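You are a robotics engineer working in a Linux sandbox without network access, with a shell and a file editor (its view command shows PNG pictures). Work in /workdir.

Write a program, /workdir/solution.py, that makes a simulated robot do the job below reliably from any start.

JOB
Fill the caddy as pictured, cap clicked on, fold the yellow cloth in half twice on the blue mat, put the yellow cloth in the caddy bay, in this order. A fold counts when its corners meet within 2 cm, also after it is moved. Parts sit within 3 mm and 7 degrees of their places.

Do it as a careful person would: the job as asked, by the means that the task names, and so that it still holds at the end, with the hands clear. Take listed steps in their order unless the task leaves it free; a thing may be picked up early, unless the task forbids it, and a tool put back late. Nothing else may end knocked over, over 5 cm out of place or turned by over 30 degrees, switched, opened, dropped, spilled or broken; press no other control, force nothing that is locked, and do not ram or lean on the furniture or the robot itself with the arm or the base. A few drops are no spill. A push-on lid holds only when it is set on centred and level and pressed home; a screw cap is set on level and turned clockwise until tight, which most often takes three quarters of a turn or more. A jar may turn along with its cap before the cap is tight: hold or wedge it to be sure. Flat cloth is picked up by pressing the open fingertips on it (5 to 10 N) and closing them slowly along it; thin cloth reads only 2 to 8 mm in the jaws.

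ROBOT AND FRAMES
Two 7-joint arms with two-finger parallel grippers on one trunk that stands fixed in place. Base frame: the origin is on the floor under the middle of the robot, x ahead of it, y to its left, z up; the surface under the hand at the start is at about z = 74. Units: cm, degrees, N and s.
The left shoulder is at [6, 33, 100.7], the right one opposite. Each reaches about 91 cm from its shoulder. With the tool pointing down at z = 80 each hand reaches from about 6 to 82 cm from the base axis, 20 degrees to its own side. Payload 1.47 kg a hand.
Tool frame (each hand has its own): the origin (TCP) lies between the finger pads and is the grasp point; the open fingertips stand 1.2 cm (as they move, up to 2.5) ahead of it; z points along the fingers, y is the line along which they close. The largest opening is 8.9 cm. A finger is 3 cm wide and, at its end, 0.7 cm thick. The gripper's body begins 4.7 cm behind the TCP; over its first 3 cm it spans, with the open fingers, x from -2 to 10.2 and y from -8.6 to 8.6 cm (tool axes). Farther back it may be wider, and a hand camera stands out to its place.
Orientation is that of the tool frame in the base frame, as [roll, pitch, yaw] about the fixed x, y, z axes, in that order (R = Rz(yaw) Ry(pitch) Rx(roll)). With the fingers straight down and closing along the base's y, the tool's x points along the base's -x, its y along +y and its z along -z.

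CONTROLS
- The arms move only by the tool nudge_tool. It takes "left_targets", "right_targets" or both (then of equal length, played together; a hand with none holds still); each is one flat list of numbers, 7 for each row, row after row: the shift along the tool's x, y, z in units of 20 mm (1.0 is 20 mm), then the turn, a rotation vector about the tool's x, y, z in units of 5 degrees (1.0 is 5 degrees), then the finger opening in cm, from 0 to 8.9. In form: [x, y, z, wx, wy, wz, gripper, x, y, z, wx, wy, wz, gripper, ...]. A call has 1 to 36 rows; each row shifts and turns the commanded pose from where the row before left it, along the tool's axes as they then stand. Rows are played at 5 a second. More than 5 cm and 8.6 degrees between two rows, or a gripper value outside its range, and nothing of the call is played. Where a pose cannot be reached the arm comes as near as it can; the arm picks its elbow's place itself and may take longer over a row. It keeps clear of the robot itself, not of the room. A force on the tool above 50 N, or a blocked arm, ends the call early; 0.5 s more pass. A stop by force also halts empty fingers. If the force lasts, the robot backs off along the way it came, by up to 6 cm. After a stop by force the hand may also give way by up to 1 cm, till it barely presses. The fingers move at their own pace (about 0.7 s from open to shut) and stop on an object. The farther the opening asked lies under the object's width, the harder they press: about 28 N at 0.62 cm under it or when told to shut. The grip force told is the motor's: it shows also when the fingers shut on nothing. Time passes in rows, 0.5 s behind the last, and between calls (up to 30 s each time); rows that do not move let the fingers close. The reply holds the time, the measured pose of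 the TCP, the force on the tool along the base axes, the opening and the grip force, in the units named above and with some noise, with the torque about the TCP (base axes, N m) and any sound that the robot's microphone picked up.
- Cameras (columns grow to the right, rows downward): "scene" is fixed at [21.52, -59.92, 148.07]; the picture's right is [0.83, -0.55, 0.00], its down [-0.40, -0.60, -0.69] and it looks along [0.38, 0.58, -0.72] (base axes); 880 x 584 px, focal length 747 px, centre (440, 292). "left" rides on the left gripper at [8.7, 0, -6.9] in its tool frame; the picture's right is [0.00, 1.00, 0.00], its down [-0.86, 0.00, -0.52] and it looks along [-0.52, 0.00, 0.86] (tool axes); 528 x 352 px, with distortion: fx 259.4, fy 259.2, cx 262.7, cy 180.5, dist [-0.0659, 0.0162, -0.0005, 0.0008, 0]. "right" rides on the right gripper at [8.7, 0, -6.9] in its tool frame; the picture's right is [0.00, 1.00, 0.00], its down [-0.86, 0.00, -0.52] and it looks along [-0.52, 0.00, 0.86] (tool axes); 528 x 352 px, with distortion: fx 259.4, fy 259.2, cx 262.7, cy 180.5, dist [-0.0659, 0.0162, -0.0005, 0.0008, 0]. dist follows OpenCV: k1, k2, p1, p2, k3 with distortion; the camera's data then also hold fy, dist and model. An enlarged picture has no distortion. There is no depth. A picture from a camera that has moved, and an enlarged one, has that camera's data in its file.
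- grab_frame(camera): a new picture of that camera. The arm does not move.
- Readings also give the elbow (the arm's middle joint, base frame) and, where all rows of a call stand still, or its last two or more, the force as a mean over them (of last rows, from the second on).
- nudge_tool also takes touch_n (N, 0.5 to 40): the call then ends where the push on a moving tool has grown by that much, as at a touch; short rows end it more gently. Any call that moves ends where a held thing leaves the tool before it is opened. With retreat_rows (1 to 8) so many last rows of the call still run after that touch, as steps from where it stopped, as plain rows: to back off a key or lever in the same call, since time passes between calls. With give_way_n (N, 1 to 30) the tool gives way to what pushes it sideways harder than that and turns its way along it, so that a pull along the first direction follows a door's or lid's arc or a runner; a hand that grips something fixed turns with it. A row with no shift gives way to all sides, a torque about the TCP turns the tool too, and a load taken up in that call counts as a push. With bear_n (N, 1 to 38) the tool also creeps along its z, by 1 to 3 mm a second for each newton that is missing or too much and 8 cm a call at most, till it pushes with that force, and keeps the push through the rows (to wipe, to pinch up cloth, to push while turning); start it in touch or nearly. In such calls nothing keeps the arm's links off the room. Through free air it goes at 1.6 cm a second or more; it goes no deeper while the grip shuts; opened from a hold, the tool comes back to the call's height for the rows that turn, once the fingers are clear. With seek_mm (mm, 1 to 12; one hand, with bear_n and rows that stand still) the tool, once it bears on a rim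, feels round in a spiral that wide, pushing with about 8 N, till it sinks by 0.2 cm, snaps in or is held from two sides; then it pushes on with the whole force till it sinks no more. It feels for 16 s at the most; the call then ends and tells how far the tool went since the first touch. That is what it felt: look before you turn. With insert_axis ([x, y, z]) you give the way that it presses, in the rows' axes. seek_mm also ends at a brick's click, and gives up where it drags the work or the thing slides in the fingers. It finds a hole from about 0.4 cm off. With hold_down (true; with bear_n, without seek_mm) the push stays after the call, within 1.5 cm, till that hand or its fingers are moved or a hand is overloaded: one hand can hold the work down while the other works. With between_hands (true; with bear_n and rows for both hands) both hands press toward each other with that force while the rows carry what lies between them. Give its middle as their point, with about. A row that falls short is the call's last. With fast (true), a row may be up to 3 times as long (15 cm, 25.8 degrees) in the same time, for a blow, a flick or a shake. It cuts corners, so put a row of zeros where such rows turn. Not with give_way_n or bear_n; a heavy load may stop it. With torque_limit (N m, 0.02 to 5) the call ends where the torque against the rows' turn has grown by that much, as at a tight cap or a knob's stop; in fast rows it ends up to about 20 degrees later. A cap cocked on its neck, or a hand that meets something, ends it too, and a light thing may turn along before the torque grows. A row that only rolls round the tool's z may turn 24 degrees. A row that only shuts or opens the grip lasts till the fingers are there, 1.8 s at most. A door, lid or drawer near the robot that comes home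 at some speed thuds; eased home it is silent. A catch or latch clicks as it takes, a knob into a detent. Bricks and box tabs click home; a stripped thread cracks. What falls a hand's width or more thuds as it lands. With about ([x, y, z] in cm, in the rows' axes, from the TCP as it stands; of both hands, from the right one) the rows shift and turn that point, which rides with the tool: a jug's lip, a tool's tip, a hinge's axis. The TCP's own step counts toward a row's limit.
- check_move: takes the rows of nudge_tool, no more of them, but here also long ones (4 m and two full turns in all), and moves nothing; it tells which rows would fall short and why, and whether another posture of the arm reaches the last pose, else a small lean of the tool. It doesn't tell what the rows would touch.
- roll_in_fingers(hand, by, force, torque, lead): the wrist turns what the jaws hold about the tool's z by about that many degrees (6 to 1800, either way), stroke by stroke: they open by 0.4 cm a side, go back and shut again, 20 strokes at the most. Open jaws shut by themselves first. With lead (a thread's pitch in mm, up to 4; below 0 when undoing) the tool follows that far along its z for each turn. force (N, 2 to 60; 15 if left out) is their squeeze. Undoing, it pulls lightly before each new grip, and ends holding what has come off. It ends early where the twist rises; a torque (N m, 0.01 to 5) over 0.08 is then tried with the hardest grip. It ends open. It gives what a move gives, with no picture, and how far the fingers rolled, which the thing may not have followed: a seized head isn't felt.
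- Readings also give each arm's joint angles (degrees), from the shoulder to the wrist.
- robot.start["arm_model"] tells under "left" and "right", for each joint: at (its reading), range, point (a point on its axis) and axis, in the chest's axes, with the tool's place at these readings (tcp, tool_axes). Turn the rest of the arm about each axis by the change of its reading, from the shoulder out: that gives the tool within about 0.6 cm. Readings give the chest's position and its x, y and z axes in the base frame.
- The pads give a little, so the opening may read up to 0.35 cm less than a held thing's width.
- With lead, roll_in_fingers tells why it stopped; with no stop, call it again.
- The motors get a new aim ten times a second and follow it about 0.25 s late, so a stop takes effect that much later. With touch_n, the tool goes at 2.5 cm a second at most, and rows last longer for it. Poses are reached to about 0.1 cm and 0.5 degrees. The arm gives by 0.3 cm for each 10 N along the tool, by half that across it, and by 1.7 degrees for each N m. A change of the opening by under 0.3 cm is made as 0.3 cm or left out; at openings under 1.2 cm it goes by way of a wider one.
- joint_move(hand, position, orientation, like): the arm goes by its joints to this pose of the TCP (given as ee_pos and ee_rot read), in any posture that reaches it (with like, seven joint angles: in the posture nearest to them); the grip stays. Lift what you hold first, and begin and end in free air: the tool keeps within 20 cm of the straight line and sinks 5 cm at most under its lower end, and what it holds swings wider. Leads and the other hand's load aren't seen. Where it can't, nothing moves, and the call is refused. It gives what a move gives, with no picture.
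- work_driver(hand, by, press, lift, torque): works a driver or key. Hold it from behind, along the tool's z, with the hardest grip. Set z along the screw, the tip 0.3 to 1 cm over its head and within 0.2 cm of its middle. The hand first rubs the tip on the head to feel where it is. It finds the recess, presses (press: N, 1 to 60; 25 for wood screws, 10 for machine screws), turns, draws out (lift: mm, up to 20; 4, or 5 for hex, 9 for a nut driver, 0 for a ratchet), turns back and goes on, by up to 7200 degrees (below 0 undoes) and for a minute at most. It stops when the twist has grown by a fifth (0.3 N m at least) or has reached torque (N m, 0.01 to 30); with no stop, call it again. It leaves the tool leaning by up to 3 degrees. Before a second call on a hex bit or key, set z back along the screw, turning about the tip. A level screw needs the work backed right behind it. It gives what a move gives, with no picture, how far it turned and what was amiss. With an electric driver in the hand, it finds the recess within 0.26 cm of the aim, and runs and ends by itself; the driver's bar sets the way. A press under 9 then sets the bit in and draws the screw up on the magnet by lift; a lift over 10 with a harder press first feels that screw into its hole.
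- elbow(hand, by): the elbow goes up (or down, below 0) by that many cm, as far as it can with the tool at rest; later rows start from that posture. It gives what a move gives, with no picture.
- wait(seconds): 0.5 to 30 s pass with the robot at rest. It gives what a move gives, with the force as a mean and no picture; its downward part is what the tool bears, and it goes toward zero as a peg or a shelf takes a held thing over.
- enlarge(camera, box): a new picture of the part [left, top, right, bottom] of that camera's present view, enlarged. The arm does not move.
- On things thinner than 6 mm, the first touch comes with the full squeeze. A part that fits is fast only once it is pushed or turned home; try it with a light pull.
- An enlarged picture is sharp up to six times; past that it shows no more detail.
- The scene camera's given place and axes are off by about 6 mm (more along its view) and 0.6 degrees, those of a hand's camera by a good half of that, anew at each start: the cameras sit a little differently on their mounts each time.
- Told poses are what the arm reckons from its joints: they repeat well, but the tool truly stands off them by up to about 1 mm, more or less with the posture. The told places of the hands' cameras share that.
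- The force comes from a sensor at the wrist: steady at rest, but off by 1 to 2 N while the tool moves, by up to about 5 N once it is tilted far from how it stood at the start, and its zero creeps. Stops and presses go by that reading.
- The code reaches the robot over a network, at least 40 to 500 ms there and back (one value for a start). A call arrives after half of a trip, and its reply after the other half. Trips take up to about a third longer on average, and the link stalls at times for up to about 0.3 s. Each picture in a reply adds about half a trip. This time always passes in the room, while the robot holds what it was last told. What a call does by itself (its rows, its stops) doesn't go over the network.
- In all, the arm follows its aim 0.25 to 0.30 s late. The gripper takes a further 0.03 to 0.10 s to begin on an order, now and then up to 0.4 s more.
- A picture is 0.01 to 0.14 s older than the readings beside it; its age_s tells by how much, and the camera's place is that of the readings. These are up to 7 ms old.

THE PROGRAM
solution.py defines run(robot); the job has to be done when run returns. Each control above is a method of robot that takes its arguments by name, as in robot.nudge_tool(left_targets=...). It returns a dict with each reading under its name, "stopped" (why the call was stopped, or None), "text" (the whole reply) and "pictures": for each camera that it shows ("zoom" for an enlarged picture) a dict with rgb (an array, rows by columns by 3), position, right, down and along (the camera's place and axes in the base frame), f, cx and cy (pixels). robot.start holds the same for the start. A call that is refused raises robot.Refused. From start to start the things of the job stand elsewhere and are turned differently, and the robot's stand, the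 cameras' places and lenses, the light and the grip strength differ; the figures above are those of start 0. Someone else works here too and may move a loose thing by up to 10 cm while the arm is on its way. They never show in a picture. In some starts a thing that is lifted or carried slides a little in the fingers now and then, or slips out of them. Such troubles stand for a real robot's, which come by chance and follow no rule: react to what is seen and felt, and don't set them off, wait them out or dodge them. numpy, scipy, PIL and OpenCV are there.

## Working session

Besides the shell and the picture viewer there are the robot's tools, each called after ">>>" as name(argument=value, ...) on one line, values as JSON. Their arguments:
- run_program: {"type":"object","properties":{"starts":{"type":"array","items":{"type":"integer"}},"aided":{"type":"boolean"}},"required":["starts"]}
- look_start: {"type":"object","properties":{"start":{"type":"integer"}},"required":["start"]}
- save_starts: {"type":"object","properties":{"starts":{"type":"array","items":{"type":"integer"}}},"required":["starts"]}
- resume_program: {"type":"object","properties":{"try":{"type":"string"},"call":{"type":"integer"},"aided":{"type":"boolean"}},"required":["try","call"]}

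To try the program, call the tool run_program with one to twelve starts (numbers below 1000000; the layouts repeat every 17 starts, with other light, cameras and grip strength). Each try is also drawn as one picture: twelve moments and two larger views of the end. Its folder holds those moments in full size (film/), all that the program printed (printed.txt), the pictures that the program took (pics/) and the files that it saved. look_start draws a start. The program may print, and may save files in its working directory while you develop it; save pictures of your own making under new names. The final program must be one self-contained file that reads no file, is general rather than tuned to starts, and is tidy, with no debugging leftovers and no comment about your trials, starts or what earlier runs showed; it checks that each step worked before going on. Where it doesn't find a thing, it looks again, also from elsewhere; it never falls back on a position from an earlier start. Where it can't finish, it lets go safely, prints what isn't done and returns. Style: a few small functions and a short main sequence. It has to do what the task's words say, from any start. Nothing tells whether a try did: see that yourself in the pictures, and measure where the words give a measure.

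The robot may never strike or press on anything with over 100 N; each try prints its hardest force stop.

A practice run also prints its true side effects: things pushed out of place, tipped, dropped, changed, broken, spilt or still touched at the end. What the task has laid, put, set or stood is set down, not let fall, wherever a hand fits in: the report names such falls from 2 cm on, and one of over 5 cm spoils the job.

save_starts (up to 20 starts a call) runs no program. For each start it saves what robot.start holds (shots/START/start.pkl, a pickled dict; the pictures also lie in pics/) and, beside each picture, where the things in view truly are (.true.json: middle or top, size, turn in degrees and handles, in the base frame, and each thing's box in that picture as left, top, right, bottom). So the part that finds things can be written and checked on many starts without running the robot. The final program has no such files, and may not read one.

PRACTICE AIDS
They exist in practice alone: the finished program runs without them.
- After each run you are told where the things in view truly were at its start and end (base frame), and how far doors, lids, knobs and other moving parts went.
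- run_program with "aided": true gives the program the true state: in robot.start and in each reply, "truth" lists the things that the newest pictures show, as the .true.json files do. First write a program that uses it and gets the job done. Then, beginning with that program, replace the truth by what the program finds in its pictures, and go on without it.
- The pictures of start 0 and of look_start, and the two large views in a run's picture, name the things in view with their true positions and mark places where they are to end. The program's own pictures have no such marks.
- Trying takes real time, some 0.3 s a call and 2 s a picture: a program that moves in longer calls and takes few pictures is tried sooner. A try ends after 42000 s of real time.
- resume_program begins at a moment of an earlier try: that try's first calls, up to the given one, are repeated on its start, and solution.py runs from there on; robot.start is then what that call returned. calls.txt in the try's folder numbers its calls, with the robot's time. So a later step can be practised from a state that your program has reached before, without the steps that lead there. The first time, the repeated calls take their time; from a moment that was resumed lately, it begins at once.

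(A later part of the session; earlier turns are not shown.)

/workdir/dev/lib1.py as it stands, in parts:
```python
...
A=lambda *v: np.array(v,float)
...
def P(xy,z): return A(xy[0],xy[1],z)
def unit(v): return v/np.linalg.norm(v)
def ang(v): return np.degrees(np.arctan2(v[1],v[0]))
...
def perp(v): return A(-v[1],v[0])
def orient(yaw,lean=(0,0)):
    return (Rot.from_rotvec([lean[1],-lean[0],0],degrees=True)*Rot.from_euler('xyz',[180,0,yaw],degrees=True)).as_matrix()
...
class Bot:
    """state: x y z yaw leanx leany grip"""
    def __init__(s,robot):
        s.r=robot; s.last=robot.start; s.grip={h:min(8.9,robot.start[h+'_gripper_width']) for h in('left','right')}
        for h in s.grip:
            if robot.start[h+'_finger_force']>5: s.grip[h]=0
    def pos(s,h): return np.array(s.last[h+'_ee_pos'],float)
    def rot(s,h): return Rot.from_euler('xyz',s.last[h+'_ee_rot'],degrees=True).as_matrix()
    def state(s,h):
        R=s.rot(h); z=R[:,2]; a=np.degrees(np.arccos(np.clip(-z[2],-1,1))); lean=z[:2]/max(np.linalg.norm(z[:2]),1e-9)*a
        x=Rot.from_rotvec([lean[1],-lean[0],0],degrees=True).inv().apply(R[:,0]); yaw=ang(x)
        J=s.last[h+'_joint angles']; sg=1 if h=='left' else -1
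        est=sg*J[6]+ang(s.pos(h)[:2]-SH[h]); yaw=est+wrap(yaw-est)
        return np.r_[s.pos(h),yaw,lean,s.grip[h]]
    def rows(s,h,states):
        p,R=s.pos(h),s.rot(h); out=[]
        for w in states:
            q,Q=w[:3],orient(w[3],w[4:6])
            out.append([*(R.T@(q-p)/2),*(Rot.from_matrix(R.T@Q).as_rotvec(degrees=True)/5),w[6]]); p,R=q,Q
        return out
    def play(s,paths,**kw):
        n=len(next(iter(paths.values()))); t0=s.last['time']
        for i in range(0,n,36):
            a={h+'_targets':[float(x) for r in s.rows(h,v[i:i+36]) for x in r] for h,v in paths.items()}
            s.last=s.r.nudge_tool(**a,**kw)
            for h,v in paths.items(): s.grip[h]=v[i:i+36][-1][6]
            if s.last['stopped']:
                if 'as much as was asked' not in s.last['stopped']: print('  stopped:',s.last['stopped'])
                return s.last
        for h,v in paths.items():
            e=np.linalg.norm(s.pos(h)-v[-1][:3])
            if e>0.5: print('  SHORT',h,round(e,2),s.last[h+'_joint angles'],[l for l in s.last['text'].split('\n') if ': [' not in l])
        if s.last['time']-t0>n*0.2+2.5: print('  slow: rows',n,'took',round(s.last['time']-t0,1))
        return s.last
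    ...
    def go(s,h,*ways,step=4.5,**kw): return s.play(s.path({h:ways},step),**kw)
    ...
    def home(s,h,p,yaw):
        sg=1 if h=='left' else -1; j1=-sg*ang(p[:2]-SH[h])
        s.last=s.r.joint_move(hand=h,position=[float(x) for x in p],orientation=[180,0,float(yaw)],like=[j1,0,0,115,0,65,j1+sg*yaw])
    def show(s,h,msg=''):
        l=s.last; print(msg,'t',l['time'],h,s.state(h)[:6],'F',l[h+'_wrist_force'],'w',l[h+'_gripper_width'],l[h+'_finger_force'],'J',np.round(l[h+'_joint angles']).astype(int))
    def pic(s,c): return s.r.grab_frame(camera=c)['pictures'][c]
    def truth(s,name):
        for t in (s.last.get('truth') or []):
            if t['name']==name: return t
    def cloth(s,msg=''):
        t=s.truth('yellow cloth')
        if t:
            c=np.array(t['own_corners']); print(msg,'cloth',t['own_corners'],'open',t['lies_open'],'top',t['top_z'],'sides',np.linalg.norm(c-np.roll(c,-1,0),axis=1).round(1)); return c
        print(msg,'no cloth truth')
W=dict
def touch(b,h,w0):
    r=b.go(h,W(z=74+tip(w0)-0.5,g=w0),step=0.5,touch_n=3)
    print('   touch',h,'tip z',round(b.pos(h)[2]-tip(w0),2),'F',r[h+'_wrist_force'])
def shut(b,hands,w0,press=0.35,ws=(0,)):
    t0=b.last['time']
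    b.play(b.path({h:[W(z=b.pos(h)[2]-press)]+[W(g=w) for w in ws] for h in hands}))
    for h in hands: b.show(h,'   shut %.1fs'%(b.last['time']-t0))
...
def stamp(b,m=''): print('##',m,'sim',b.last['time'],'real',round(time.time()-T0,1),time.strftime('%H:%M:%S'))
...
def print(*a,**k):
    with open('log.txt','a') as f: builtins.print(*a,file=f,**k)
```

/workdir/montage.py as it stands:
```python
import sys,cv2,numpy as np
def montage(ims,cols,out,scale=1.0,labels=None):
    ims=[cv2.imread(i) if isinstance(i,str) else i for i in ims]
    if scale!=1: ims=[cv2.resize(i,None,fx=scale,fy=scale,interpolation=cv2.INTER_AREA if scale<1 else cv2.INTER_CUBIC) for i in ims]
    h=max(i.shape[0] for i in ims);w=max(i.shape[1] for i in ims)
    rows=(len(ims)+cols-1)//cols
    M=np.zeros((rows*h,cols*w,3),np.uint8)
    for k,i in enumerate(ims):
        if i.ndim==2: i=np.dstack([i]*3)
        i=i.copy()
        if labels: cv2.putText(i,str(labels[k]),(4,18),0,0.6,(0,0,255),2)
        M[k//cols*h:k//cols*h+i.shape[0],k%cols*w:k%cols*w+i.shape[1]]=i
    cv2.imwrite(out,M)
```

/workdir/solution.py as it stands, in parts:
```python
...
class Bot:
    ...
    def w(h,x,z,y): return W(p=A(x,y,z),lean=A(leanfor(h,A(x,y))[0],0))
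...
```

>>> run_program(starts=[10,3,1,14], aided=true)

```text
start 10: the program ran to its end; ended at 56 s after 29 calls; force stops 0; side effects: none; picture: runs/008_start10/film.png
truly, at the start (base frame, cm): white caddy middle [59.7, -13.3, 75.3], turned -90.0 degrees; screen spray middle [46.5, -29.4, 79.3], turned 103.0 degrees; dust brush middle [40.1, -18.7, 78.4], turned -79.0 degrees; swab tube middle [42.2, -23.1, 78.0], turned 81.0 degrees; cleaning putty pot middle [40.8, -11.4, 76.1], turned -3.0 degrees; spray cap middle [39.2, -4.8, 75.4], turned 154.0 degrees; yellow cloth middle [53.9, 44.8, 75.7], its own corners [[57.8, 49.8, 74.1], [50.7, 47.4, 74.1], [44.6, 37.2, 74.2], [65.9, 43.9, 74.1]], 28% lying open; blue mat top [55.2, 18.5, 74.1], turned -90.0 degrees; caddy bay top [56.2, -13.3, 74.4], turned -90.0 degrees; white charging lead middle [47.6, -36.5, 74.2]; wide white plug middle [59.0, -33.8, 74.4], turned -90.0 degrees; slim white plug middle [59.0, -39.2, 74.4], turned -90.0 degrees; blue cased phone middle [73.2, -35.1, 78.9], turned -90.0 degrees
truly, at the end (base frame, cm): white caddy middle [59.7, -13.3, 75.3], turned -90.0 degrees; screen spray middle [46.5, -29.4, 79.3], turned 103.0 degrees; dust brush middle [40.1, -18.7, 78.4], turned -79.0 degrees; swab tube middle [42.2, -23.1, 78.0], turned 81.0 degrees; cleaning putty pot middle [40.8, -11.4, 76.1], turned -3.0 degrees; spray cap middle [39.2, -4.8, 75.4], turned 154.0 degrees; yellow cloth middle [45.2, 16.6, 74.6], its own corners [[38.2, 30.8, 74.2], [40.8, 2.1, 74.5], [44.7, 3.3, 75.2], [40.9, 30.5, 75.0]], 44% lying open; blue mat top [55.2, 18.5, 74.1], turned -90.0 degrees; caddy bay top [56.2, -13.3, 74.4], turned -90.0 degrees; white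 charging lead middle [47.6, -36.5, 74.2]; wide white plug middle [59.0, -33.8, 74.4], turned -90.0 degrees; slim white plug middle [59.0, -39.2, 74.4], turned -90.0 degrees; black charging lead middle [47.6, -47.5, 74.2]; wide black plug middle [59.0, -44.8, 74.4], turned -90.0 degrees; blue cased phone middle [73.2, -35.1, 78.9], turned -90.0 degrees; caddy leaflet middle [84.8, 16.5, 87.3], turned -90.0 degrees

start 3: the program ran to its end; ended at 50 s after 29 calls; force stops 0; side effects: none; picture: runs/008_start3/film.png
truly, at the start (base frame, cm): white caddy middle [47.9, -19.4, 75.3], turned -88.0 degrees; screen spray middle [35.5, -35.0, 79.3], turned -30.0 degrees; dust brush middle [31.2, -22.0, 78.4], turned -90.0 degrees; swab tube middle [29.4, -14.8, 78.0], turned -55.0 degrees; cleaning putty pot middle [28.9, -27.8, 76.1], turned -117.0 degrees; spray cap middle [43.3, -35.9, 75.4], turned 68.0 degrees; yellow cloth middle [48.3, 37.9, 75.4], its own corners [[53.7, 42.8, 74.1], [44.8, 40.5, 74.1], [37.4, 30.2, 74.2], [58.9, 34.9, 74.1]], 29% lying open; blue mat top [45.2, 13.5, 74.1], turned -90.0 degrees; caddy bay top [44.4, -19.5, 74.4], turned -88.0 degrees; wide white plug middle [49.0, -38.8, 74.4], turned -90.0 degrees; white charging lead middle [37.6, -41.5, 74.2]; blue cased phone middle [63.2, -40.1, 78.9], turned -90.0 degrees; slim white plug middle [49.0, -44.2, 74.4], turned -90.0 degrees; caddy leaflet middle [74.9, 12.5, 87.3], turned -91.0 degrees; wide black plug middle [49.0, -49.8, 74.4], turned -90.0 degrees; black charging lead middle [37.6, -52.5, 74.2]
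truly, at the end (base frame, cm): white caddy middle [47.9, -19.4, 75.3], turned -88.0 degrees; screen spray middle [35.5, -35.0, 79.3], turned -30.0 degrees; dust brush middle [31.2, -22.0, 78.4], turned -90.0 degrees; swab tube middle [29.4, -14.8, 78.0], turned -55.0 degrees; cleaning putty pot middle [28.9, -27.8, 76.1], turned -117.0 degrees; spray cap middle [43.3, -35.9, 75.4], turned 68.0 degrees; yellow cloth middle [35.3, 11.1, 74.5], its own corners [[27.9, 25.4, 74.2], [31.6, -3.4, 74.3], [35.0, -3.2, 74.6], [31.7, 25.0, 74.6]], 43% lying open; blue mat top [45.2, 13.5, 74.1], turned -90.0 degrees; caddy bay top [44.4, -19.5, 74.4], turned -88.0 degrees; white charging lead middle [37.6, -41.5, 74.2]; wide white plug middle [49.0, -38.8, 74.4], turned -90.0 degrees; slim white plug middle [49.0, -44.2, 74.4], turned -90.0 degrees; black charging lead middle [37.6, -52.5, 74.2]; wide black plug middle [49.0, -49.8, 74.4], turned -90.0 degrees; blue cased phone middle [63.2, -40.1, 78.9], turned -90.0 degrees; caddy leaflet middle [74.9, 12.5, 87.3], turned -91.0 degrees

start 1: the program ran to its end; ended at 48 s after 29 calls; force stops 0; side effects: none; picture: runs/008_start1/film.png
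truly, at the start (base frame, cm): white caddy middle [51.6, -12.5, 75.4], turned 175.0 degrees; screen spray middle [48.1, -31.0, 79.3], turned -137.0 degrees; dust brush middle [34.2, -30.2, 78.4], turned -90.0 degrees; swab tube middle [36.2, -22.2, 78.0], turned -93.0 degrees; cleaning putty pot middle [36.6, -15.0, 76.1], turned -91.0 degrees; spray cap middle [58.1, -30.9, 75.4], turned 18.0 degrees; yellow cloth middle [50.4, 28.5, 75.8], its own corners [[53.9, 35.2, 74.5], [46.8, 30.5, 74.1], [43.9, 16.6, 74.2], [61.3, 29.4, 74.2]], 27% lying open; blue mat top [50.2, 8.5, 74.1], turned -90.0 degrees; caddy bay top [51.8, -9.0, 74.6], turned 175.0 degrees; wide white plug middle [54.0, -43.8, 74.4], turned -90.0 degrees; white charging lead middle [42.6, -46.5, 74.2]; caddy leaflet middle [79.6, 6.6, 87.3], turned -88.0 degrees; blue cased phone middle [68.2, -45.1, 78.9], turned -90.0 degrees; slim white plug middle [54.0, -49.2, 74.4], turned -90.0 degrees
truly, at the end (base frame, cm): white caddy middle [51.6, -12.5, 75.4], turned 175.0 degrees; screen spray middle [48.1, -31.0, 79.3], turned -137.0 degrees; dust brush middle [34.2, -30.2, 78.4], turned -90.0 degrees; swab tube middle [36.2, -22.2, 78.0], turned -93.0 degrees; cleaning putty pot middle [36.6, -15.0, 76.1], turned -91.0 degrees; spray cap middle [58.1, -30.9, 75.4], turned 18.0 degrees; yellow cloth middle [40.0, 21.1, 74.6], its own corners [[33.3, 35.7, 74.1], [35.9, 6.5, 74.3], [39.1, 7.2, 74.7], [35.6, 34.9, 74.4]], 44% lying open; blue mat top [50.2, 8.5, 74.1], turned -90.0 degrees; caddy bay top [51.8, -9.0, 74.6], turned 175.0 degrees; white charging lead middle [42.6, -46.5, 74.2]

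start 14: the program ran to its end; ended at 32 s after 16 calls; force stops 0; side effects: cc cloth is still touched; picture: runs/008_start14/film.png
truly, at the start (base frame, cm): white caddy middle [74.7, -18.3, 75.3], turned -90.0 degrees; screen spray middle [72.1, -32.1, 79.3], turned -104.0 degrees; dust brush middle [54.4, -22.4, 78.4], turned -67.0 degrees; swab tube middle [55.6, -17.7, 78.0], turned -111.0 degrees; cleaning putty pot middle [55.2, -10.3, 76.1], turned -42.0 degrees; spray cap middle [57.3, -30.6, 75.4], turned -116.0 degrees; yellow cloth middle [66.6, 41.5, 75.8], its own corners [[69.8, 47.5, 74.5], [62.2, 43.2, 74.1], [60.1, 30.7, 76.1], [78.1, 41.8, 74.2]], 27% lying open; blue mat top [70.2, 13.5, 74.1], turned -90.0 degrees; caddy bay top [71.2, -18.3, 74.4], turned -90.0 degrees
truly, at the end (base frame, cm): white caddy middle [74.7, -18.3, 75.3], turned -90.0 degrees; screen spray middle [72.1, -32.1, 79.3], turned -104.0 degrees; dust brush middle [54.4, -22.4, 78.4], turned -67.0 degrees; swab tube middle [55.6, -17.7, 78.0], turned -111.0 degrees; cleaning putty pot middle [55.2, -10.3, 76.1], turned -42.0 degrees; spray cap middle [57.3, -30.6, 75.4], turned -116.0 degrees; yellow cloth middle [50.6, 18.9, 86.6], its own corners [[59.0, 20.7, 79.1], [46.5, 17.2, 69.5], [52.3, 21.1, 79.3], [52.8, 23.2, 101.9]], 17% lying open; blue mat top [70.2, 13.5, 74.1], turned -90.0 degrees; caddy bay top [71.2, -18.3, 74.4], turned -90.0 degrees
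```

```bash
cd /workdir; for d in runs/008*; do echo == $d; sed -n '/dragged/,$p' $d/log.txt | cut -c1-220; done
```

```text
== runs/008_start1
## dragged sim 16.4 real 57.6 12:08:01
   touch left tip z 74.32 F [0.1, -0.2, 1.1]
   touch right tip z 74.4 F [0.0, -0.8, 1.8]
  slow: rows 2 took 5.8
   shut 5.8s t 28.5 left [53.74 19.7  76.75 31.7   0.22  0.02] F [-0.2, -0.1, 6.4] w 0.29 4.4 J [  8  23   7 123  -5  34  51]
   shut 5.8s t 28.5 right [33.68  7.39 76.82 32.    0.48  0.18] F [-0.3, -2.2, 8.4] w 0.2 27.8 J [ 29  25  26 124 -20  35  38]
## pinched both sim 28.5 real 134.6 12:09:18
 cloth [[49.2, 31.9, 76.0], [44.8, 27.3, 74.2], [32.5, 5.9, 74.2], [56.0, 19.7, 74.2]] open 0.36 top 78.5 sides [ 6.6 24.7 27.3 14.1]
 cloth [[33.5, 34.7, 78.3], [27.5, 9.5, 80.1], [32.0, 7.3, 102.0], [32.4, 33.2, 102.0]] open 0.16 top 104.2 sides [26.  22.5 25.9 23.8]
 t 34.7 left [ 32.22  33.77 105.68  90.2   -0.2   -0.  ] F [0.1, -1.0, 0.1] w 0.29 4.2 J [ -4 -43   2 138   1  85  87]
 t 34.7 right [ 32.26   6.44 105.52  90.2   -0.1    0.3 ] F [-0.3, 0.6, 0.0] w 0.17 28.0 J [ 19  -2  36 104   1  77 -35]
 cloth [[33.5, 34.7, 77.9], [26.8, 10.4, 80.1], [33.5, 5.8, 102.7], [32.8, 35.4, 101.9]] open 0.11 top 104.2 sides [25.3 24.  29.6 24. ]
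## stretched sim 34.7 real 193.0 12:10:16
 t 38.8 left [54.16 33.37 86.93 90.2  -0.1  -0.1 ] F [0.5, -0.1, -0.9] w 0.29 4.3 J [ -5   9   4 123  -1  48  90]
 t 38.8 right [54.32  6.55 87.14 90.1   0.2  -0.2 ] F [-0.5, -0.3, 0.6] w 0.17 28.2 J [ 20  38  26  84 -18  63 -40]
 cloth [[33.9, 35.2, 74.1], [35.2, 6.7, 74.3], [55.1, 5.8, 83.6], [54.8, 34.9, 83.1]] open 0.69 top 85.5 sides [28.5 22.  29.1 22.8]
## laid sim 38.8 real 222.7 12:10:46
 cloth [[33.3, 35.7, 74.1], [34.9, 6.6, 74.3], [37.6, 7.3, 74.4], [36.4, 35.0, 74.4]] open 0.42 top 77.7 sides [29.1  2.8 27.7  3.2]
 cloth [[33.3, 35.7, 74.1], [35.9, 6.5, 74.3], [39.1, 7.2, 74.7], [35.6, 34.9, 74.4]] open 0.44 top 77.4 sides [29.3  3.3 27.9  2.5]
gaps [-2.3  0.8 -0.3] [-3.2 -0.7 -0.4]
 cloth [[33.3, 35.7, 74.1], [35.9, 6.5, 74.3], [39.1, 7.2, 74.7], [35.6, 34.9, 74.4]] open 0.44 top 77.4 sides [29.3  3.3 27.9  2.5]
## folded sim 47.8 real 262.1 12:11:25
== runs/008_start10
## dragged sim 19.3 real 62.3 12:08:05
   touch left tip z 74.31 F [-0.1, 0.0, 1.7]
   touch right tip z 74.36 F [0.2, -0.1, 0.8]
  slow: rows 2 took 5.9
   shut 5.9s t 33.1 left [57.06 19.5  76.74 41.5   0.14 -0.01] F [0.0, -0.2, 5.7] w 0.29 7.2 J [ 24  28  -9 115   7  37  52]
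   shut 5.9s t 33.1 right [39.12  3.5  76.78 41.8   0.3   0.27] F [1.0, -1.8, 7.3] w 0.25 27.1 J [ 26  24  21 123 -16  34  17]
## pinched both sim 33.1 real 149.9 12:09:33
 cloth [[47.6, 31.4, 74.2], [43.8, 27.8, 74.2], [38.1, 1.7, 74.2], [59.4, 19.8, 74.2]] open 0.41 top 78.8 sides [ 5.2 26.7 28.  16.5]
  SHORT right 0.54 [20.4, 1.6, 30.4, 100.9, -0.7, 77.7, -39.2] ['time: 36.7', 'left_gripper_width: 0.29', 'left_finger_force: 6.7', 'right_gripper_width: 0.22', 'right_finger_force: 26.5']
 cloth [[36.1, 29.3, 78.2], [38.6, 5.7, 79.4], [37.9, 2.6, 102.0], [37.7, 28.4, 101.8]] open 0.18 top 104.4 sides [23.8 22.8 25.8 23.7]
 t 40.5 left [ 37.21  29.4  105.64  90.    -0.4    0.3 ] F [0.2, -0.6, 0.0] w 0.29 7.0 J [ 21 -33 -11 131  -6  81 103]
 t 40.5 right [ 37.29   1.59 105.57  90.1   -0.2    0.3 ] F [-0.1, 0.3, -0.2] w 0.22 26.8 J [ 18  -3  28 105   2  77 -44]
 cloth [[37.3, 30.7, 77.8], [35.7, 3.9, 79.6], [38.6, 1.5, 102.0], [37.8, 31.2, 101.8]] open 0.11 top 104.4 sides [26.9 22.7 29.7 24. ]
## stretched sim 40.5 real 209.1 12:10:32
 t 44.8 left [59.18 29.12 87.   90.   -0.    0.  ] F [0.0, 0.2, -0.2] w 0.29 7.0 J [ 18  19 -14 110   6  52  90]
 t 44.8 right [59.23  1.83 87.07 90.    0.3  -0.  ] F [-0.7, -0.5, -0.2] w 0.22 27.1 J [ 19  39  20  80 -14  63 -49]
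 cloth [[38.6, 30.7, 74.2], [40.9, 2.2, 74.5], [59.9, 1.4, 82.7], [59.9, 30.9, 83.1]] open 0.7 top 85.7 sides [28.6 20.7 29.5 23.1]
## laid sim 44.8 real 240.9 12:11:04
 cloth [[38.4, 30.9, 74.2], [40.9, 2.1, 74.3], [43.0, 2.8, 74.8], [41.3, 30.6, 74.5]] open 0.43 top 78.1 sides [28.9  2.3 27.9  2.9]
 cloth [[38.2, 30.8, 74.2], [40.8, 2.1, 74.5], [44.7, 3.3, 75.2], [40.9, 30.5, 75.0]] open 0.44 top 78.0 sides [28.8  4.1 27.5  2.8]
gaps [-2.7  0.3 -0.8] [-3.9 -1.2 -0.7]
 cloth [[38.2, 30.8, 74.2], [40.8, 2.1, 74.5], [44.7, 3.3, 75.2], [40.9, 30.5, 75.0]] open 0.44 top 78.0 sides [28.8  4.1 27.5  2.8]
## folded sim 54.9 real 287.9 12:11:51
== runs/008_start14
## dragged sim 17.1 real 60.5 12:08:04
   touch left tip z 74.42 F [0.4, -0.2, 0.6]
   touch right tip z 74.41 F [0.1, 0.2, 1.1]
  slow: rows 2 took 5.8
   shut 5.8s t 29.1 left [71.62 12.77 76.83 36.19  2.07  0.9 ] F [-0.3, 0.3, 4.7] w 0.29 5.6 J [ 27  57 -16  66  14  57  47]
   shut 5.8s t 29.1 right [53.27 -0.71 76.81 36.3   0.44  0.08] F [0.5, -1.2, 5.5] w 0.0 19.8 J [ 35  35  -1 104   1  41  -2]
## pinched both sim 29.1 real 137.9 12:09:22
 cloth [[62.5, 25.3, 74.2], [55.2, 21.9, 74.2], [52.0, -2.1, 74.2], [73.9, 12.7, 74.2]] open 0.46 top 78.2 sides [ 8.1 24.2 26.4 17. ]
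 cloth [[58.3, 21.0, 78.9], [47.2, 17.8, 69.9], [51.9, 20.9, 79.2], [52.8, 23.2, 101.9]] open 0.17 top 104.5 sides [14.6 10.9 22.8 23.8]
== runs/008_start3
## dragged sim 19.3 real 66.3 12:08:10
   touch left tip z 74.36 F [0.3, 0.1, 1.4]
   touch right tip z 74.36 F [-0.2, -0.2, 0.5]
   shut 1.6s t 28.1 left [49.35 10.54 76.75 30.   -0.09 -0.05] F [-0.8, 0.5, 6.4] w 0.24 27.8 J [ 25  22   2 124  -1  33  58]
   shut 1.6s t 28.1 right [28.14 -1.48 76.79 29.8   0.36 -0.02] F [0.1, -1.1, 10.6] w 0.29 28.2 J [ 16  10  37 146 -14  26  36]
## pinched both sim 28.1 real 99.7 12:08:43
 cloth [[41.6, 24.1, 74.2], [34.1, 21.4, 74.2], [26.3, -2.7, 74.2], [51.5, 10.5, 74.2]] open 0.46 top 78.0 sides [ 8.  25.3 28.4 16.8]
 cloth [[28.6, 24.0, 78.0], [24.1, 0.6, 80.0], [28.4, -2.2, 102.4], [27.5, 23.4, 101.9]] open 0.12 top 104.6 sides [23.9 23.  25.6 23.9]
 t 34.9 left [ 27.27  23.83 105.73  89.9   -0.4    0.1 ] F [0.2, -1.2, -0.2] w 0.24 28.1 J [ 18 -49   4 141   3  89 110]
 t 34.9 right [ 27.24  -2.88 105.54  89.9   -0.    -0.1 ] F [0.1, 1.5, 0.0] w 0.29 28.6 J [ 25 -24  25 123  10  79 -44]
 cloth [[27.3, 24.8, 77.9], [26.1, -0.9, 79.8], [28.0, -4.2, 101.6], [27.9, 25.4, 101.8]] open 0.09 top 104.6 sides [25.8 22.1 29.6 23.9]
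## stretched sim 34.9 real 169.0 12:09:53
 t 39.2 left [49.28 23.57 87.1  89.9   0.1   0.2 ] F [-0.2, -0.4, -0.2] w 0.24 27.5 J [ 11   2   1 131   0  46 103]
 t 39.2 right [49.23 -2.66 86.98 89.8   0.1  -0.1 ] F [0.1, -0.2, 0.5] w 0.29 28.0 J [ 18  18  19 112  -8  52 -49]
 cloth [[28.6, 25.0, 74.2], [31.2, -3.2, 74.4], [50.1, -4.0, 83.1], [50.0, 25.1, 83.2]] open 0.67 top 85.9 sides [28.3 20.8 29.1 23.2]
## laid sim 39.2 real 207.8 12:10:31
 cloth [[27.9, 25.4, 74.2], [31.3, -3.2, 74.3], [33.4, -3.0, 74.8], [31.2, 24.7, 74.5]] open 0.42 top 76.1 sides [28.8  2.2 27.8  3.4]
 cloth [[27.9, 25.4, 74.2], [31.6, -3.4, 74.3], [35.0, -3.2, 74.6], [31.7, 25.0, 74.6]] open 0.43 top 76.4 sides [29.   3.4 28.4  3.8]
gaps [-3.8  0.4 -0.4] [-3.4 -0.2 -0.3]
 cloth [[27.9, 25.4, 74.2], [31.6, -3.4, 74.3], [35.0, -3.2, 74.6], [31.7, 25.0, 74.6]] open 0.43 top 76.4 sides [29.   3.4 28.4  3.8]
## folded sim 49.8 real 253.7 12:11:17
```

```bash
cd /workdir; python3 -c "
from montage import *
import glob
ims=[]
for s in (10,3,1):
    f=sorted(glob.glob(f'runs/008_start{s}/pics/*.png'))
    g=[f[-9],f[-8],f[-7],f[-5],f[-4],f[-3],f[-2],f[-1]]
    g=[x for x in f if 'scene' not in x][-5:]
    ims+=g[:2]+[g[3],g[4]]
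montage(ims,4,'tmp/a.png',0.9)
f=sorted(glob.glob(f'runs/008_start3/pics/*scene.png'))[1:]
montage(f,3,'tmp/b.png',0.7)
"
```

```text
(no output)
```

View /workdir/tmp/a.png

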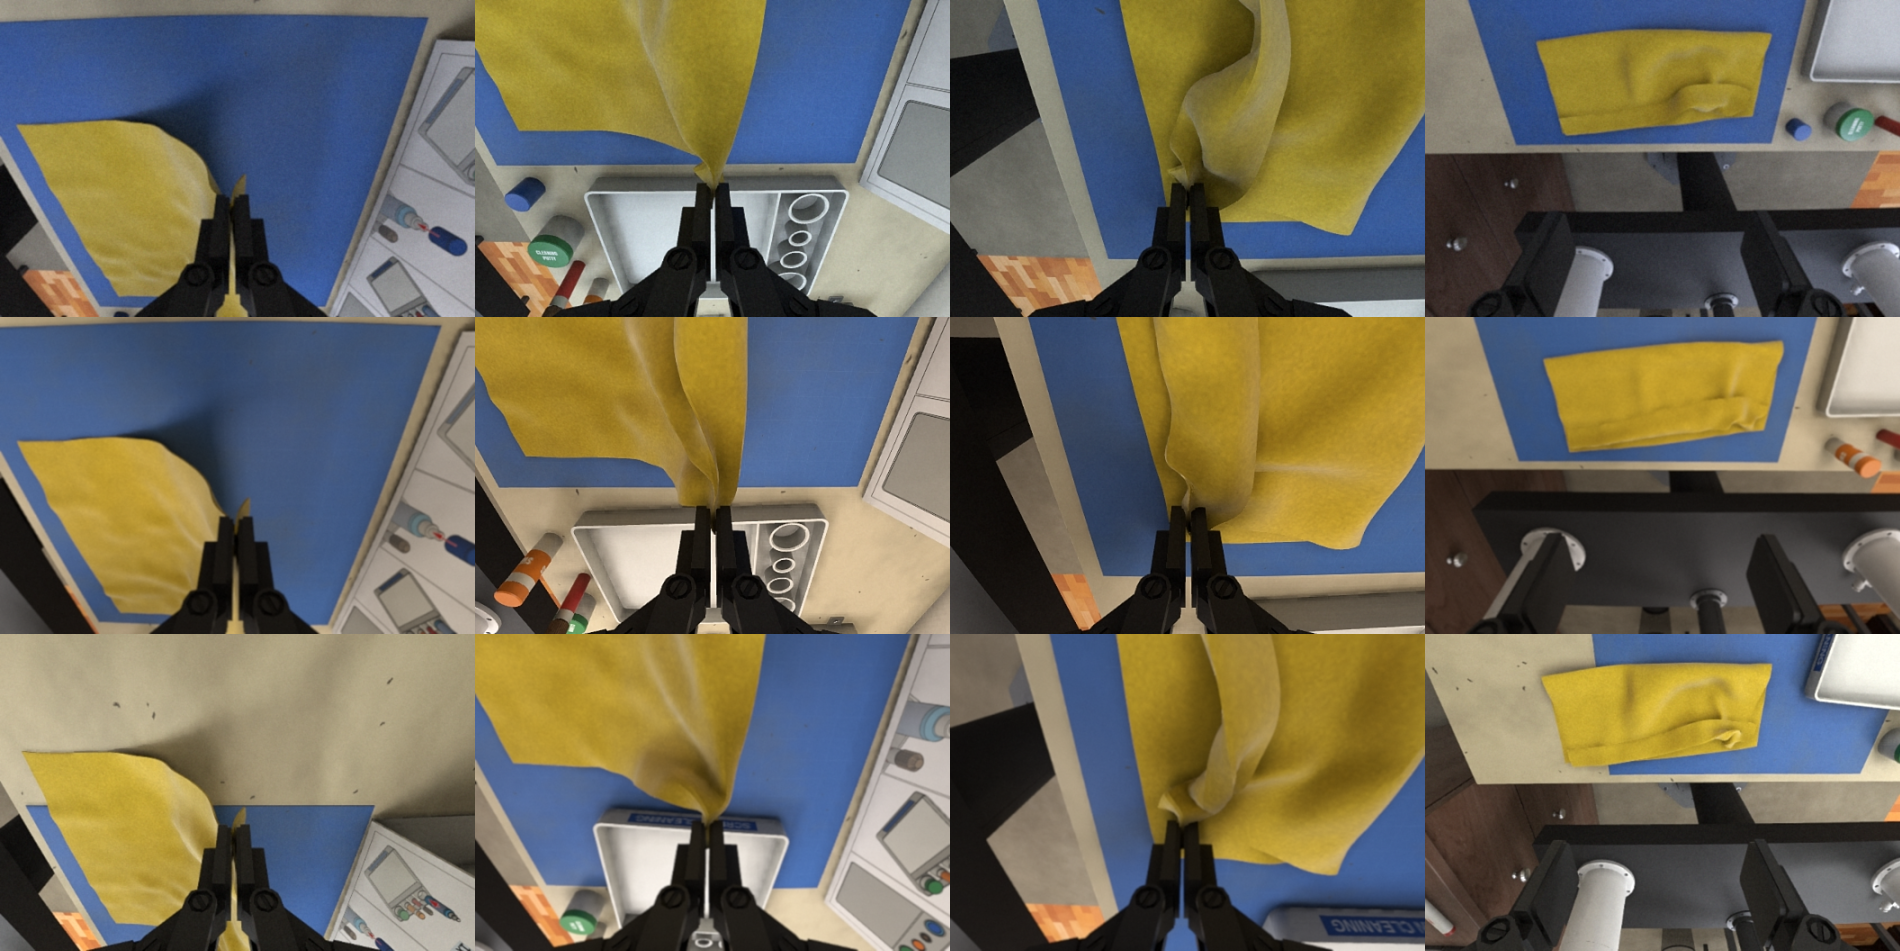

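View /workdir/tmp/b.png

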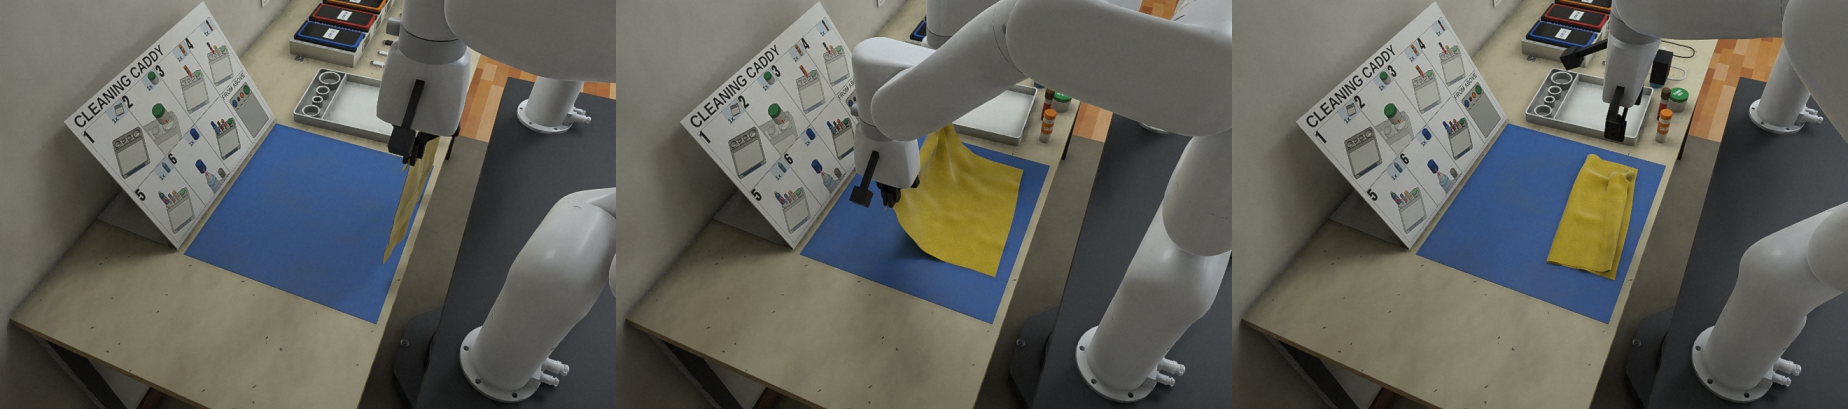

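```bash
cd /workdir/dev; cat > e6.py <<'E'
def pinch1(b,h,q,yaw,w0,press=0.4,lean=A(0,0)):
    b.go(h,W(p=P(q,82),yaw=yaw,g=w0,lean=lean),W(z=79))
    touch(b,h,w0); shut(b,[h],w0,press)
def peek(b,q):
    b.go('left',W(z=84),W(p=A(q[0]+2,q[1],92),yaw=0,lean=A(0,0),g=8.9)); b.pic('left'); b.pic('scene'); return b.cloth()
def run(robot):
    b=Bot(robot); b.pic('left'); b.last=robot.wait(seconds=0.5); c=b.cloth()
    e=unit((c[0]-c[1])[:2]); n=-perp(e)
    q=(c[0]+c[1])[:2]/2+n*7.5
    pinch1(b,'left',q,ang(n),5.0)
    b.go('left',W(z=93),step=2); b.pic('scene'); b.cloth('lifted')
    b.go('left',W(xy=q+e*12,z=91),W(xy=q-e*3,z=79),W(xy=q-e*6,z=77.3),step=2); b.pic('scene'); b.cloth('laid')
    b.go('left',W(g=3),W(z=81)); c=peek(b,q); stamp(b)
    q=np.array(b.truth('yellow cloth')['centre'])[:2]
    pinch1(b,'left',q,ang(n),6.0)
    b.go('left',W(z=90),step=2); b.pic('scene'); b.cloth('lifted')
    b.go('left',W(z=77.5),W(g=6),W(z=81),step=2); c=peek(b,q); stamp(b)
E
cat lib1.py e6.py > ../solution.py
```

```text
(no output)
```

>>> resume_program(try="008_start3", call=29, aided=true)

```text
start 3: the program ran to its end; ended at 84 s after 22 calls; force stops 0; side effects: none; picture: runs/009_start3/film.png
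truly, at the start (base frame, cm): white caddy middle [47.9, -19.4, 75.3], turned -88.0 degrees; screen spray middle [35.5, -35.0, 79.3], turned -30.0 degrees; dust brush middle [31.2, -22.0, 78.4], turned -90.0 degrees; swab tube middle [29.4, -14.8, 78.0], turned -55.0 degrees; cleaning putty pot middle [28.9, -27.8, 76.1], turned -117.0 degrees; spray cap middle [43.3, -35.9, 75.4], turned 68.0 degrees; yellow cloth middle [48.3, 37.9, 75.4], its own corners [[53.7, 42.8, 74.1], [44.8, 40.5, 74.1], [37.4, 30.2, 74.2], [58.9, 34.9, 74.1]], 29% lying open; blue mat top [45.2, 13.5, 74.1], turned -90.0 degrees; caddy bay top [44.4, -19.5, 74.4], turned -88.0 degrees; wide white plug middle [49.0, -38.8, 74.4], turned -90.0 degrees; white charging lead middle [37.6, -41.5, 74.2]; blue cased phone middle [63.2, -40.1, 78.9], turned -90.0 degrees; slim white plug middle [49.0, -44.2, 74.4], turned -90.0 degrees; caddy leaflet middle [74.9, 12.5, 87.3], turned -91.0 degrees; wide black plug middle [49.0, -49.8, 74.4], turned -90.0 degrees; black charging lead middle [37.6, -52.5, 74.2]
truly, at the end (base frame, cm): white caddy middle [47.9, -19.4, 75.3], turned -88.0 degrees; screen spray middle [35.5, -35.0, 79.3], turned -30.0 degrees; dust brush middle [31.2, -22.0, 78.4], turned -90.0 degrees; swab tube middle [29.4, -14.8, 78.0], turned -55.0 degrees; cleaning putty pot middle [28.9, -27.8, 76.1], turned -117.0 degrees; spray cap middle [43.3, -35.9, 75.4], turned 68.0 degrees; yellow cloth middle [38.8, 13.0, 75.7], its own corners [[44.4, 20.1, 74.2], [42.7, 13.8, 74.3], [36.6, 15.7, 74.2], [31.9, 16.4, 76.1]], 21% lying open; blue mat top [45.2, 13.5, 74.1], turned -90.0 degrees; caddy bay top [44.4, -19.5, 74.4], turned -88.0 degrees; white charging lead middle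 [37.6, -41.5, 74.2]; caddy leaflet middle [74.9, 12.5, 87.3], turned -91.0 degrees; wide white plug middle [49.0, -38.8, 74.4], turned -90.0 degrees; slim white plug middle [49.0, -44.2, 74.4], turned -90.0 degrees; black charging lead middle [37.6, -52.5, 74.2]; wide black plug middle [49.0, -49.8, 74.4], turned -90.0 degrees; blue cased phone middle [63.2, -40.1, 78.9], turned -90.0 degrees
```

```bash
cd /workdir; d=$(ls -d runs/* | tail -1); cut -c1-200 $d/log.txt; python3 -c "
from montage import *
import glob
f=sorted(glob.glob('$d/pics/*.png'))[-7:]
ims=[cv2.imread(x) for x in f]
ims=[cv2.resize(i[150:502,180:708],None,fx=1,fy=1) if i.shape[0]>500 else i for i in ims]
montage(ims,4,'tmp/a.png',0.9)
"
```

```text
 cloth [[27.9, 25.4, 74.2], [31.6, -3.4, 74.3], [35.0, -3.2, 74.6], [31.7, 25.0, 74.6]] open 0.43 top 76.4 sides [29.   3.4 28.4  3.8]
   touch left tip z 74.41 F [-0.3, -0.3, 1.2]
  SHORT left 0.68 [38.0, 6.6, -3.7, 148.3, 1.0, 24.8, 40.6] ['time: 58.3', 'left_gripper_width: 1.12', 'left_finger_force: 28.0', 'right_gripper_width: 2.96', 'right_finger_force: 0.1']
   shut 2.3s t 58.3 left [37.35 11.72 76.85  7.1   0.32 -0.16] F [0.7, -1.8, 11.7] w 1.12 28.0 J [ 38   7  -4 148   1  25  41]
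  SHORT left 0.67 [36.7, -14.5, -2.6, 139.5, -0.7, 55.3, 41.7] ['time: 61.0', 'left_gripper_width: 1.09', 'left_finger_force: 28.2', 'right_gripper_width: 2.96', 'right_finger_force: 0.0']
lifted cloth [[38.3, 18.6, 74.2], [38.4, 7.3, 74.3], [37.4, 9.0, 77.1], [35.3, 14.4, 78.2]] open 0.13 top 91.5 sides [11.3  3.4  5.9  6.5]
laid cloth [[39.4, 20.1, 74.9], [35.5, 11.9, 74.2], [37.2, 17.8, 75.3], [31.5, 17.6, 76.1]] open 0.21 top 80.5 sides [9.1 6.2 5.8 8.4]
 cloth [[39.4, 20.2, 74.6], [35.5, 11.9, 74.2], [37.2, 18.0, 75.0], [31.2, 17.7, 76.0]] open 0.21 top 80.0 sides [9.2 6.4 6.1 8.7]
##  sim 69.3 real 346.1 12:19:05
   touch left tip z 75.04 F [-0.3, -0.1, 1.7]
  SHORT left 0.65 [35.7, 5.8, -2.8, 148.4, 1.0, 24.9, 39.3] ['time: 76.1', 'left_gripper_width: 0.77', 'left_finger_force: 20.0', 'right_gripper_width: 2.96', 'right_finger_force: 0.1']
   shut 2.6s t 76.1 left [37.93 12.34 77.31  7.3   0.68 -0.62] F [-1.3, -0.9, 12.5] w 0.77 20.0 J [ 36   6  -3 148   1  25  39]
  SHORT left 0.68 [34.9, -11.8, -2.2, 142.5, -0.1, 49.3, 40.1] ['time: 78.2', 'left_gripper_width: 0.45', 'left_finger_force: 27.8', 'right_gripper_width: 2.96', 'right_finger_force: 0.1']
lifted cloth [[45.4, 15.8, 78.4], [43.0, 13.2, 76.3], [34.8, 14.9, 76.8], [32.0, 16.2, 82.3]] open 0.13 top 90.0 sides [ 4.1  8.4  6.3 14. ]
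 cloth [[44.4, 20.1, 74.2], [42.7, 13.8, 74.3], [36.6, 15.7, 74.2], [31.9, 16.4, 76.1]] open 0.21 top 79.4 sides [ 6.5  6.4  5.1 13.2]
##  sim 83.1 real 458.2 12:20:57
```

View /workdir/tmp/a.png

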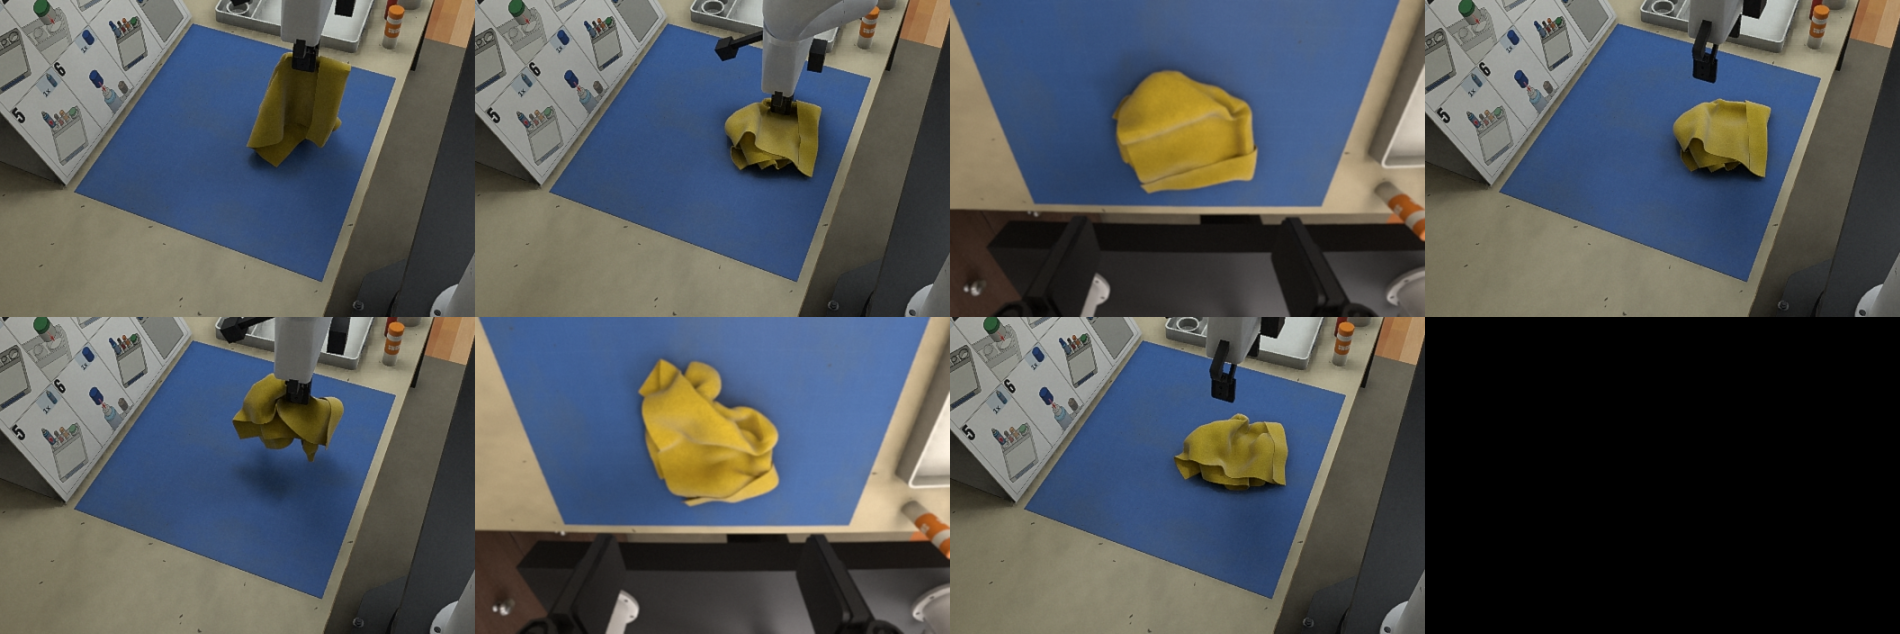

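```bash
cd /workdir/dev; python3 - <<'E'
s=open('lib1.py').read()
s=s.replace("""        for h in s.grip:
            if robot.start""","""        s.cmd={}
        for h in s.grip:
            if robot.start""")
s=s.replace("""    def state(s,h):
""","""    def state(s,h):
        if h in s.cmd: return s.cmd[h].copy()
        return s.meas(h)
    def meas(s,h):
""")
s=s.replace("p,R=s.pos(h),s.rot(h); out=[]","w=s.state(h); p,R=w[:3],orient(w[3],w[4:6]); out=[]")
s=s.replace("""            for h,v in paths.items(): s.grip[h]=v[i:i+36][-1][6]
            if s.last['stopped']:
""","""            for h,v in paths.items():
                s.grip[h]=v[i:i+36][-1][6]; s.cmd[h]=v[i:i+36][-1].copy()
                if s.last['stopped'] or 'bear_n' in kw or np.linalg.norm(s.last[h+'_wrist_force'])<1.5 or np.linalg.norm(s.pos(h)-s.cmd[h][:3])>1.5: del s.cmd[h]
            if s.last['stopped']:
""")
s=s.replace("if e>0.5:","if e>0.9:").replace("s.state(h)[:6]","s.meas(h)[:6]")
s=s.replace("        sg=1 if h=='left' else -1; j1=","        s.cmd.pop(h,0); sg=1 if h=='left' else -1; j1=")
open('lib1.py','w').write(s)
E
cat > e7.py <<'E'
def run(robot):
    b=Bot(robot); b.pic('left'); b.last=robot.wait(seconds=0.5)
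    # w0, inner finger depth, tilt, press
    V=[(3.0,2.0,4,0.4),(3.0,2.0,8,0.4),(2.5,1.5,8,0.4),(4.0,3.0,4,0.4),(3.0,2.0,15,0.4),(2.5,1.5,3,0.6),(3.5,2.5,8,0.6)]
    for w0,dep,tilt,press in V:
        c=np.array(b.truth('yellow cloth')['own_corners'])
        e=unit((c[3]-c[2])[:2]); n=perp(e)
        q=c[3][:2]-1.8*e+(dep-w0/2)*n
        b.go('left',W(p=P(q-n*2.5*np.sin(np.radians(tilt)),80),yaw=ang(e),lean=n*tilt,g=w0),W(z=77.8))
        b.go('left',W(z=76),step=0.5,touch_n=3); z=b.pos('left')[2]
        b.go('left',W(z=z-press)); F=b.last['left_wrist_force'][2]; T=b.last['left_wrist_torque']; b.pic('left'); t0=b.last['time']
        dz=w0/2*np.sin(np.radians(tilt))
        b.go('left',*[W(g=w0*(1-k/4),z=z-press-dz*k/4) for k in range(1,5)]); F2=b.last['left_wrist_force'][2]; t1=b.last['time']
        b.go('left',W(z=80)); b.pic('left'); c2=np.array(b.truth('yellow cloth')['own_corners'])[3]-b.pos('left')
        print((w0,dep,tilt,press),'z %.2f F %.1f %.1f'%(z,F,F2),T,'t %.1f'%(t1-t0),'w',b.last['left_gripper_width'],b.last['left_finger_force'],'corner e,n,z',A(c2[:2]@e,c2[:2]@n,c2[2]+2.45))
        b.go('left',W(z=77.3,xy=q+e*0.5-n*0.5),W(g=3.5),W(z=81))
    stamp(b)
E
cat lib1.py e7.py > ../solution.py
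```

```text
(no output)
```

>>> resume_program(try="006_start10", call=7, aided=true)

```text
start 10: the program ran to its end; ended at 120 s after 58 calls; force stops 0; side effects: none; picture: runs/010_start10/film.png
truly, at the start (base frame, cm): white caddy middle [59.7, -13.3, 75.3], turned -90.0 degrees; screen spray middle [46.5, -29.4, 79.3], turned 103.0 degrees; dust brush middle [40.1, -18.7, 78.4], turned -79.0 degrees; swab tube middle [42.2, -23.1, 78.0], turned 81.0 degrees; cleaning putty pot middle [40.8, -11.4, 76.1], turned -3.0 degrees; spray cap middle [39.2, -4.8, 75.4], turned 154.0 degrees; yellow cloth middle [53.9, 44.8, 75.7], its own corners [[57.8, 49.8, 74.1], [50.7, 47.4, 74.1], [44.6, 37.2, 74.2], [65.9, 43.9, 74.1]], 28% lying open; blue mat top [55.2, 18.5, 74.1], turned -90.0 degrees; caddy bay top [56.2, -13.3, 74.4], turned -90.0 degrees; white charging lead middle [47.6, -36.5, 74.2]; wide white plug middle [59.0, -33.8, 74.4], turned -90.0 degrees; slim white plug middle [59.0, -39.2, 74.4], turned -90.0 degrees; blue cased phone middle [73.2, -35.1, 78.9], turned -90.0 degrees
truly, at the end (base frame, cm): white caddy middle [59.7, -13.3, 75.3], turned -90.0 degrees; screen spray middle [46.5, -29.4, 79.3], turned 103.0 degrees; dust brush middle [40.1, -18.7, 78.4], turned -79.0 degrees; swab tube middle [42.2, -23.1, 78.0], turned 81.0 degrees; cleaning putty pot middle [40.8, -11.4, 76.1], turned -3.0 degrees; spray cap middle [39.2, -4.8, 75.4], turned 154.0 degrees; yellow cloth middle [49.4, 19.7, 75.0], its own corners [[49.7, 32.1, 74.3], [44.8, 27.5, 74.3], [46.4, -0.2, 74.2], [66.2, 21.4, 74.9]], 57% lying open; blue mat top [55.2, 18.5, 74.1], turned -90.0 degrees; caddy bay top [56.2, -13.3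, 74.4], turned -90.0 degrees; caddy leaflet middle [84.8, 16.5, 87.3], turned -90.0 degrees; white charging lead middle [47.6, -36.5, 74.2]; wide white plug middle [59.0, -33.8, 74.4], turned -90.0 degrees; slim white plug middle [59.0, -39.2, 74.4], turned -90.0 degrees; black charging lead middle [47.6, -47.5, 74.2]; wide black plug middle [59.0, -44.8, 74.4], turned -90.0 degrees
```

```bash
cd /workdir; d=$(ls -d runs/* | tail -1); cut -c1-200 $d/log.txt; python3 -c "
from montage import *
import glob
f=sorted(glob.glob('$d/pics/*_left.png'))[-14:]
ims=[cv2.imread(x)[110:352,130:400] for x in f]
montage(ims,8,'tmp/a.png',0.85,[k//2 for k in range(18)])
"
```

```text
  slow: rows 4 took 7.2
(3.0, 2.0, 4, 0.4) z 76.74 F 5.6 8.1 [-0.06, -0.09, 0.01] t 7.2 w 0.14 9.6 corner e,n,z [1.65 0.15 0.58]
  slow: rows 4 took 7.2
(3.0, 2.0, 8, 0.4) z 76.86 F 4.9 6.4 [-0.09, -0.05, 0.02] t 7.2 w 0.0 11.9 corner e,n,z [ 2.01 -0.06 -2.47]
  slow: rows 4 took 7.2
(2.5, 1.5, 8, 0.4) z 76.84 F 4.8 6.7 [-0.05, -0.06, 0.03] t 7.2 w 0.0 0.1 corner e,n,z [ 1.87  0.05 -2.48]
  slow: rows 4 took 7.2
(4.0, 3.0, 4, 0.4) z 76.69 F 5.1 7.7 [-0.2, -0.03, 0.01] t 7.2 w 0.22 3.3 corner e,n,z [1.64 0.12 1.1 ]
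(3.0, 2.0, 15, 0.4) z 77.03 F 5.1 11.5 [-0.21, 0.02, 0.05] t 2.3 w 0.14 19.8 corner e,n,z [1.97 0.43 0.81]
  slow: rows 4 took 7.4
  stopped: stopped in row 1 (left hand): the held thing left the tool; the commanded pose is now the measured one
(2.5, 1.5, 3, 0.6) z 76.72 F 9.8 10.2 [0.0, 0.12, 0.0] t 7.4 w 0.0 14.6 corner e,n,z [ 1.87 -1.2  -2.45]
  slow: rows 4 took 7.3
(3.5, 2.5, 8, 0.6) z 76.87 F 6.7 8.7 [-0.23, -0.06, 0.02] t 7.3 w 0.0 3.8 corner e,n,z [ 1.73 -0.33 -2.6 ]
##  sim 119.6 real 501.6 12:31:39
```

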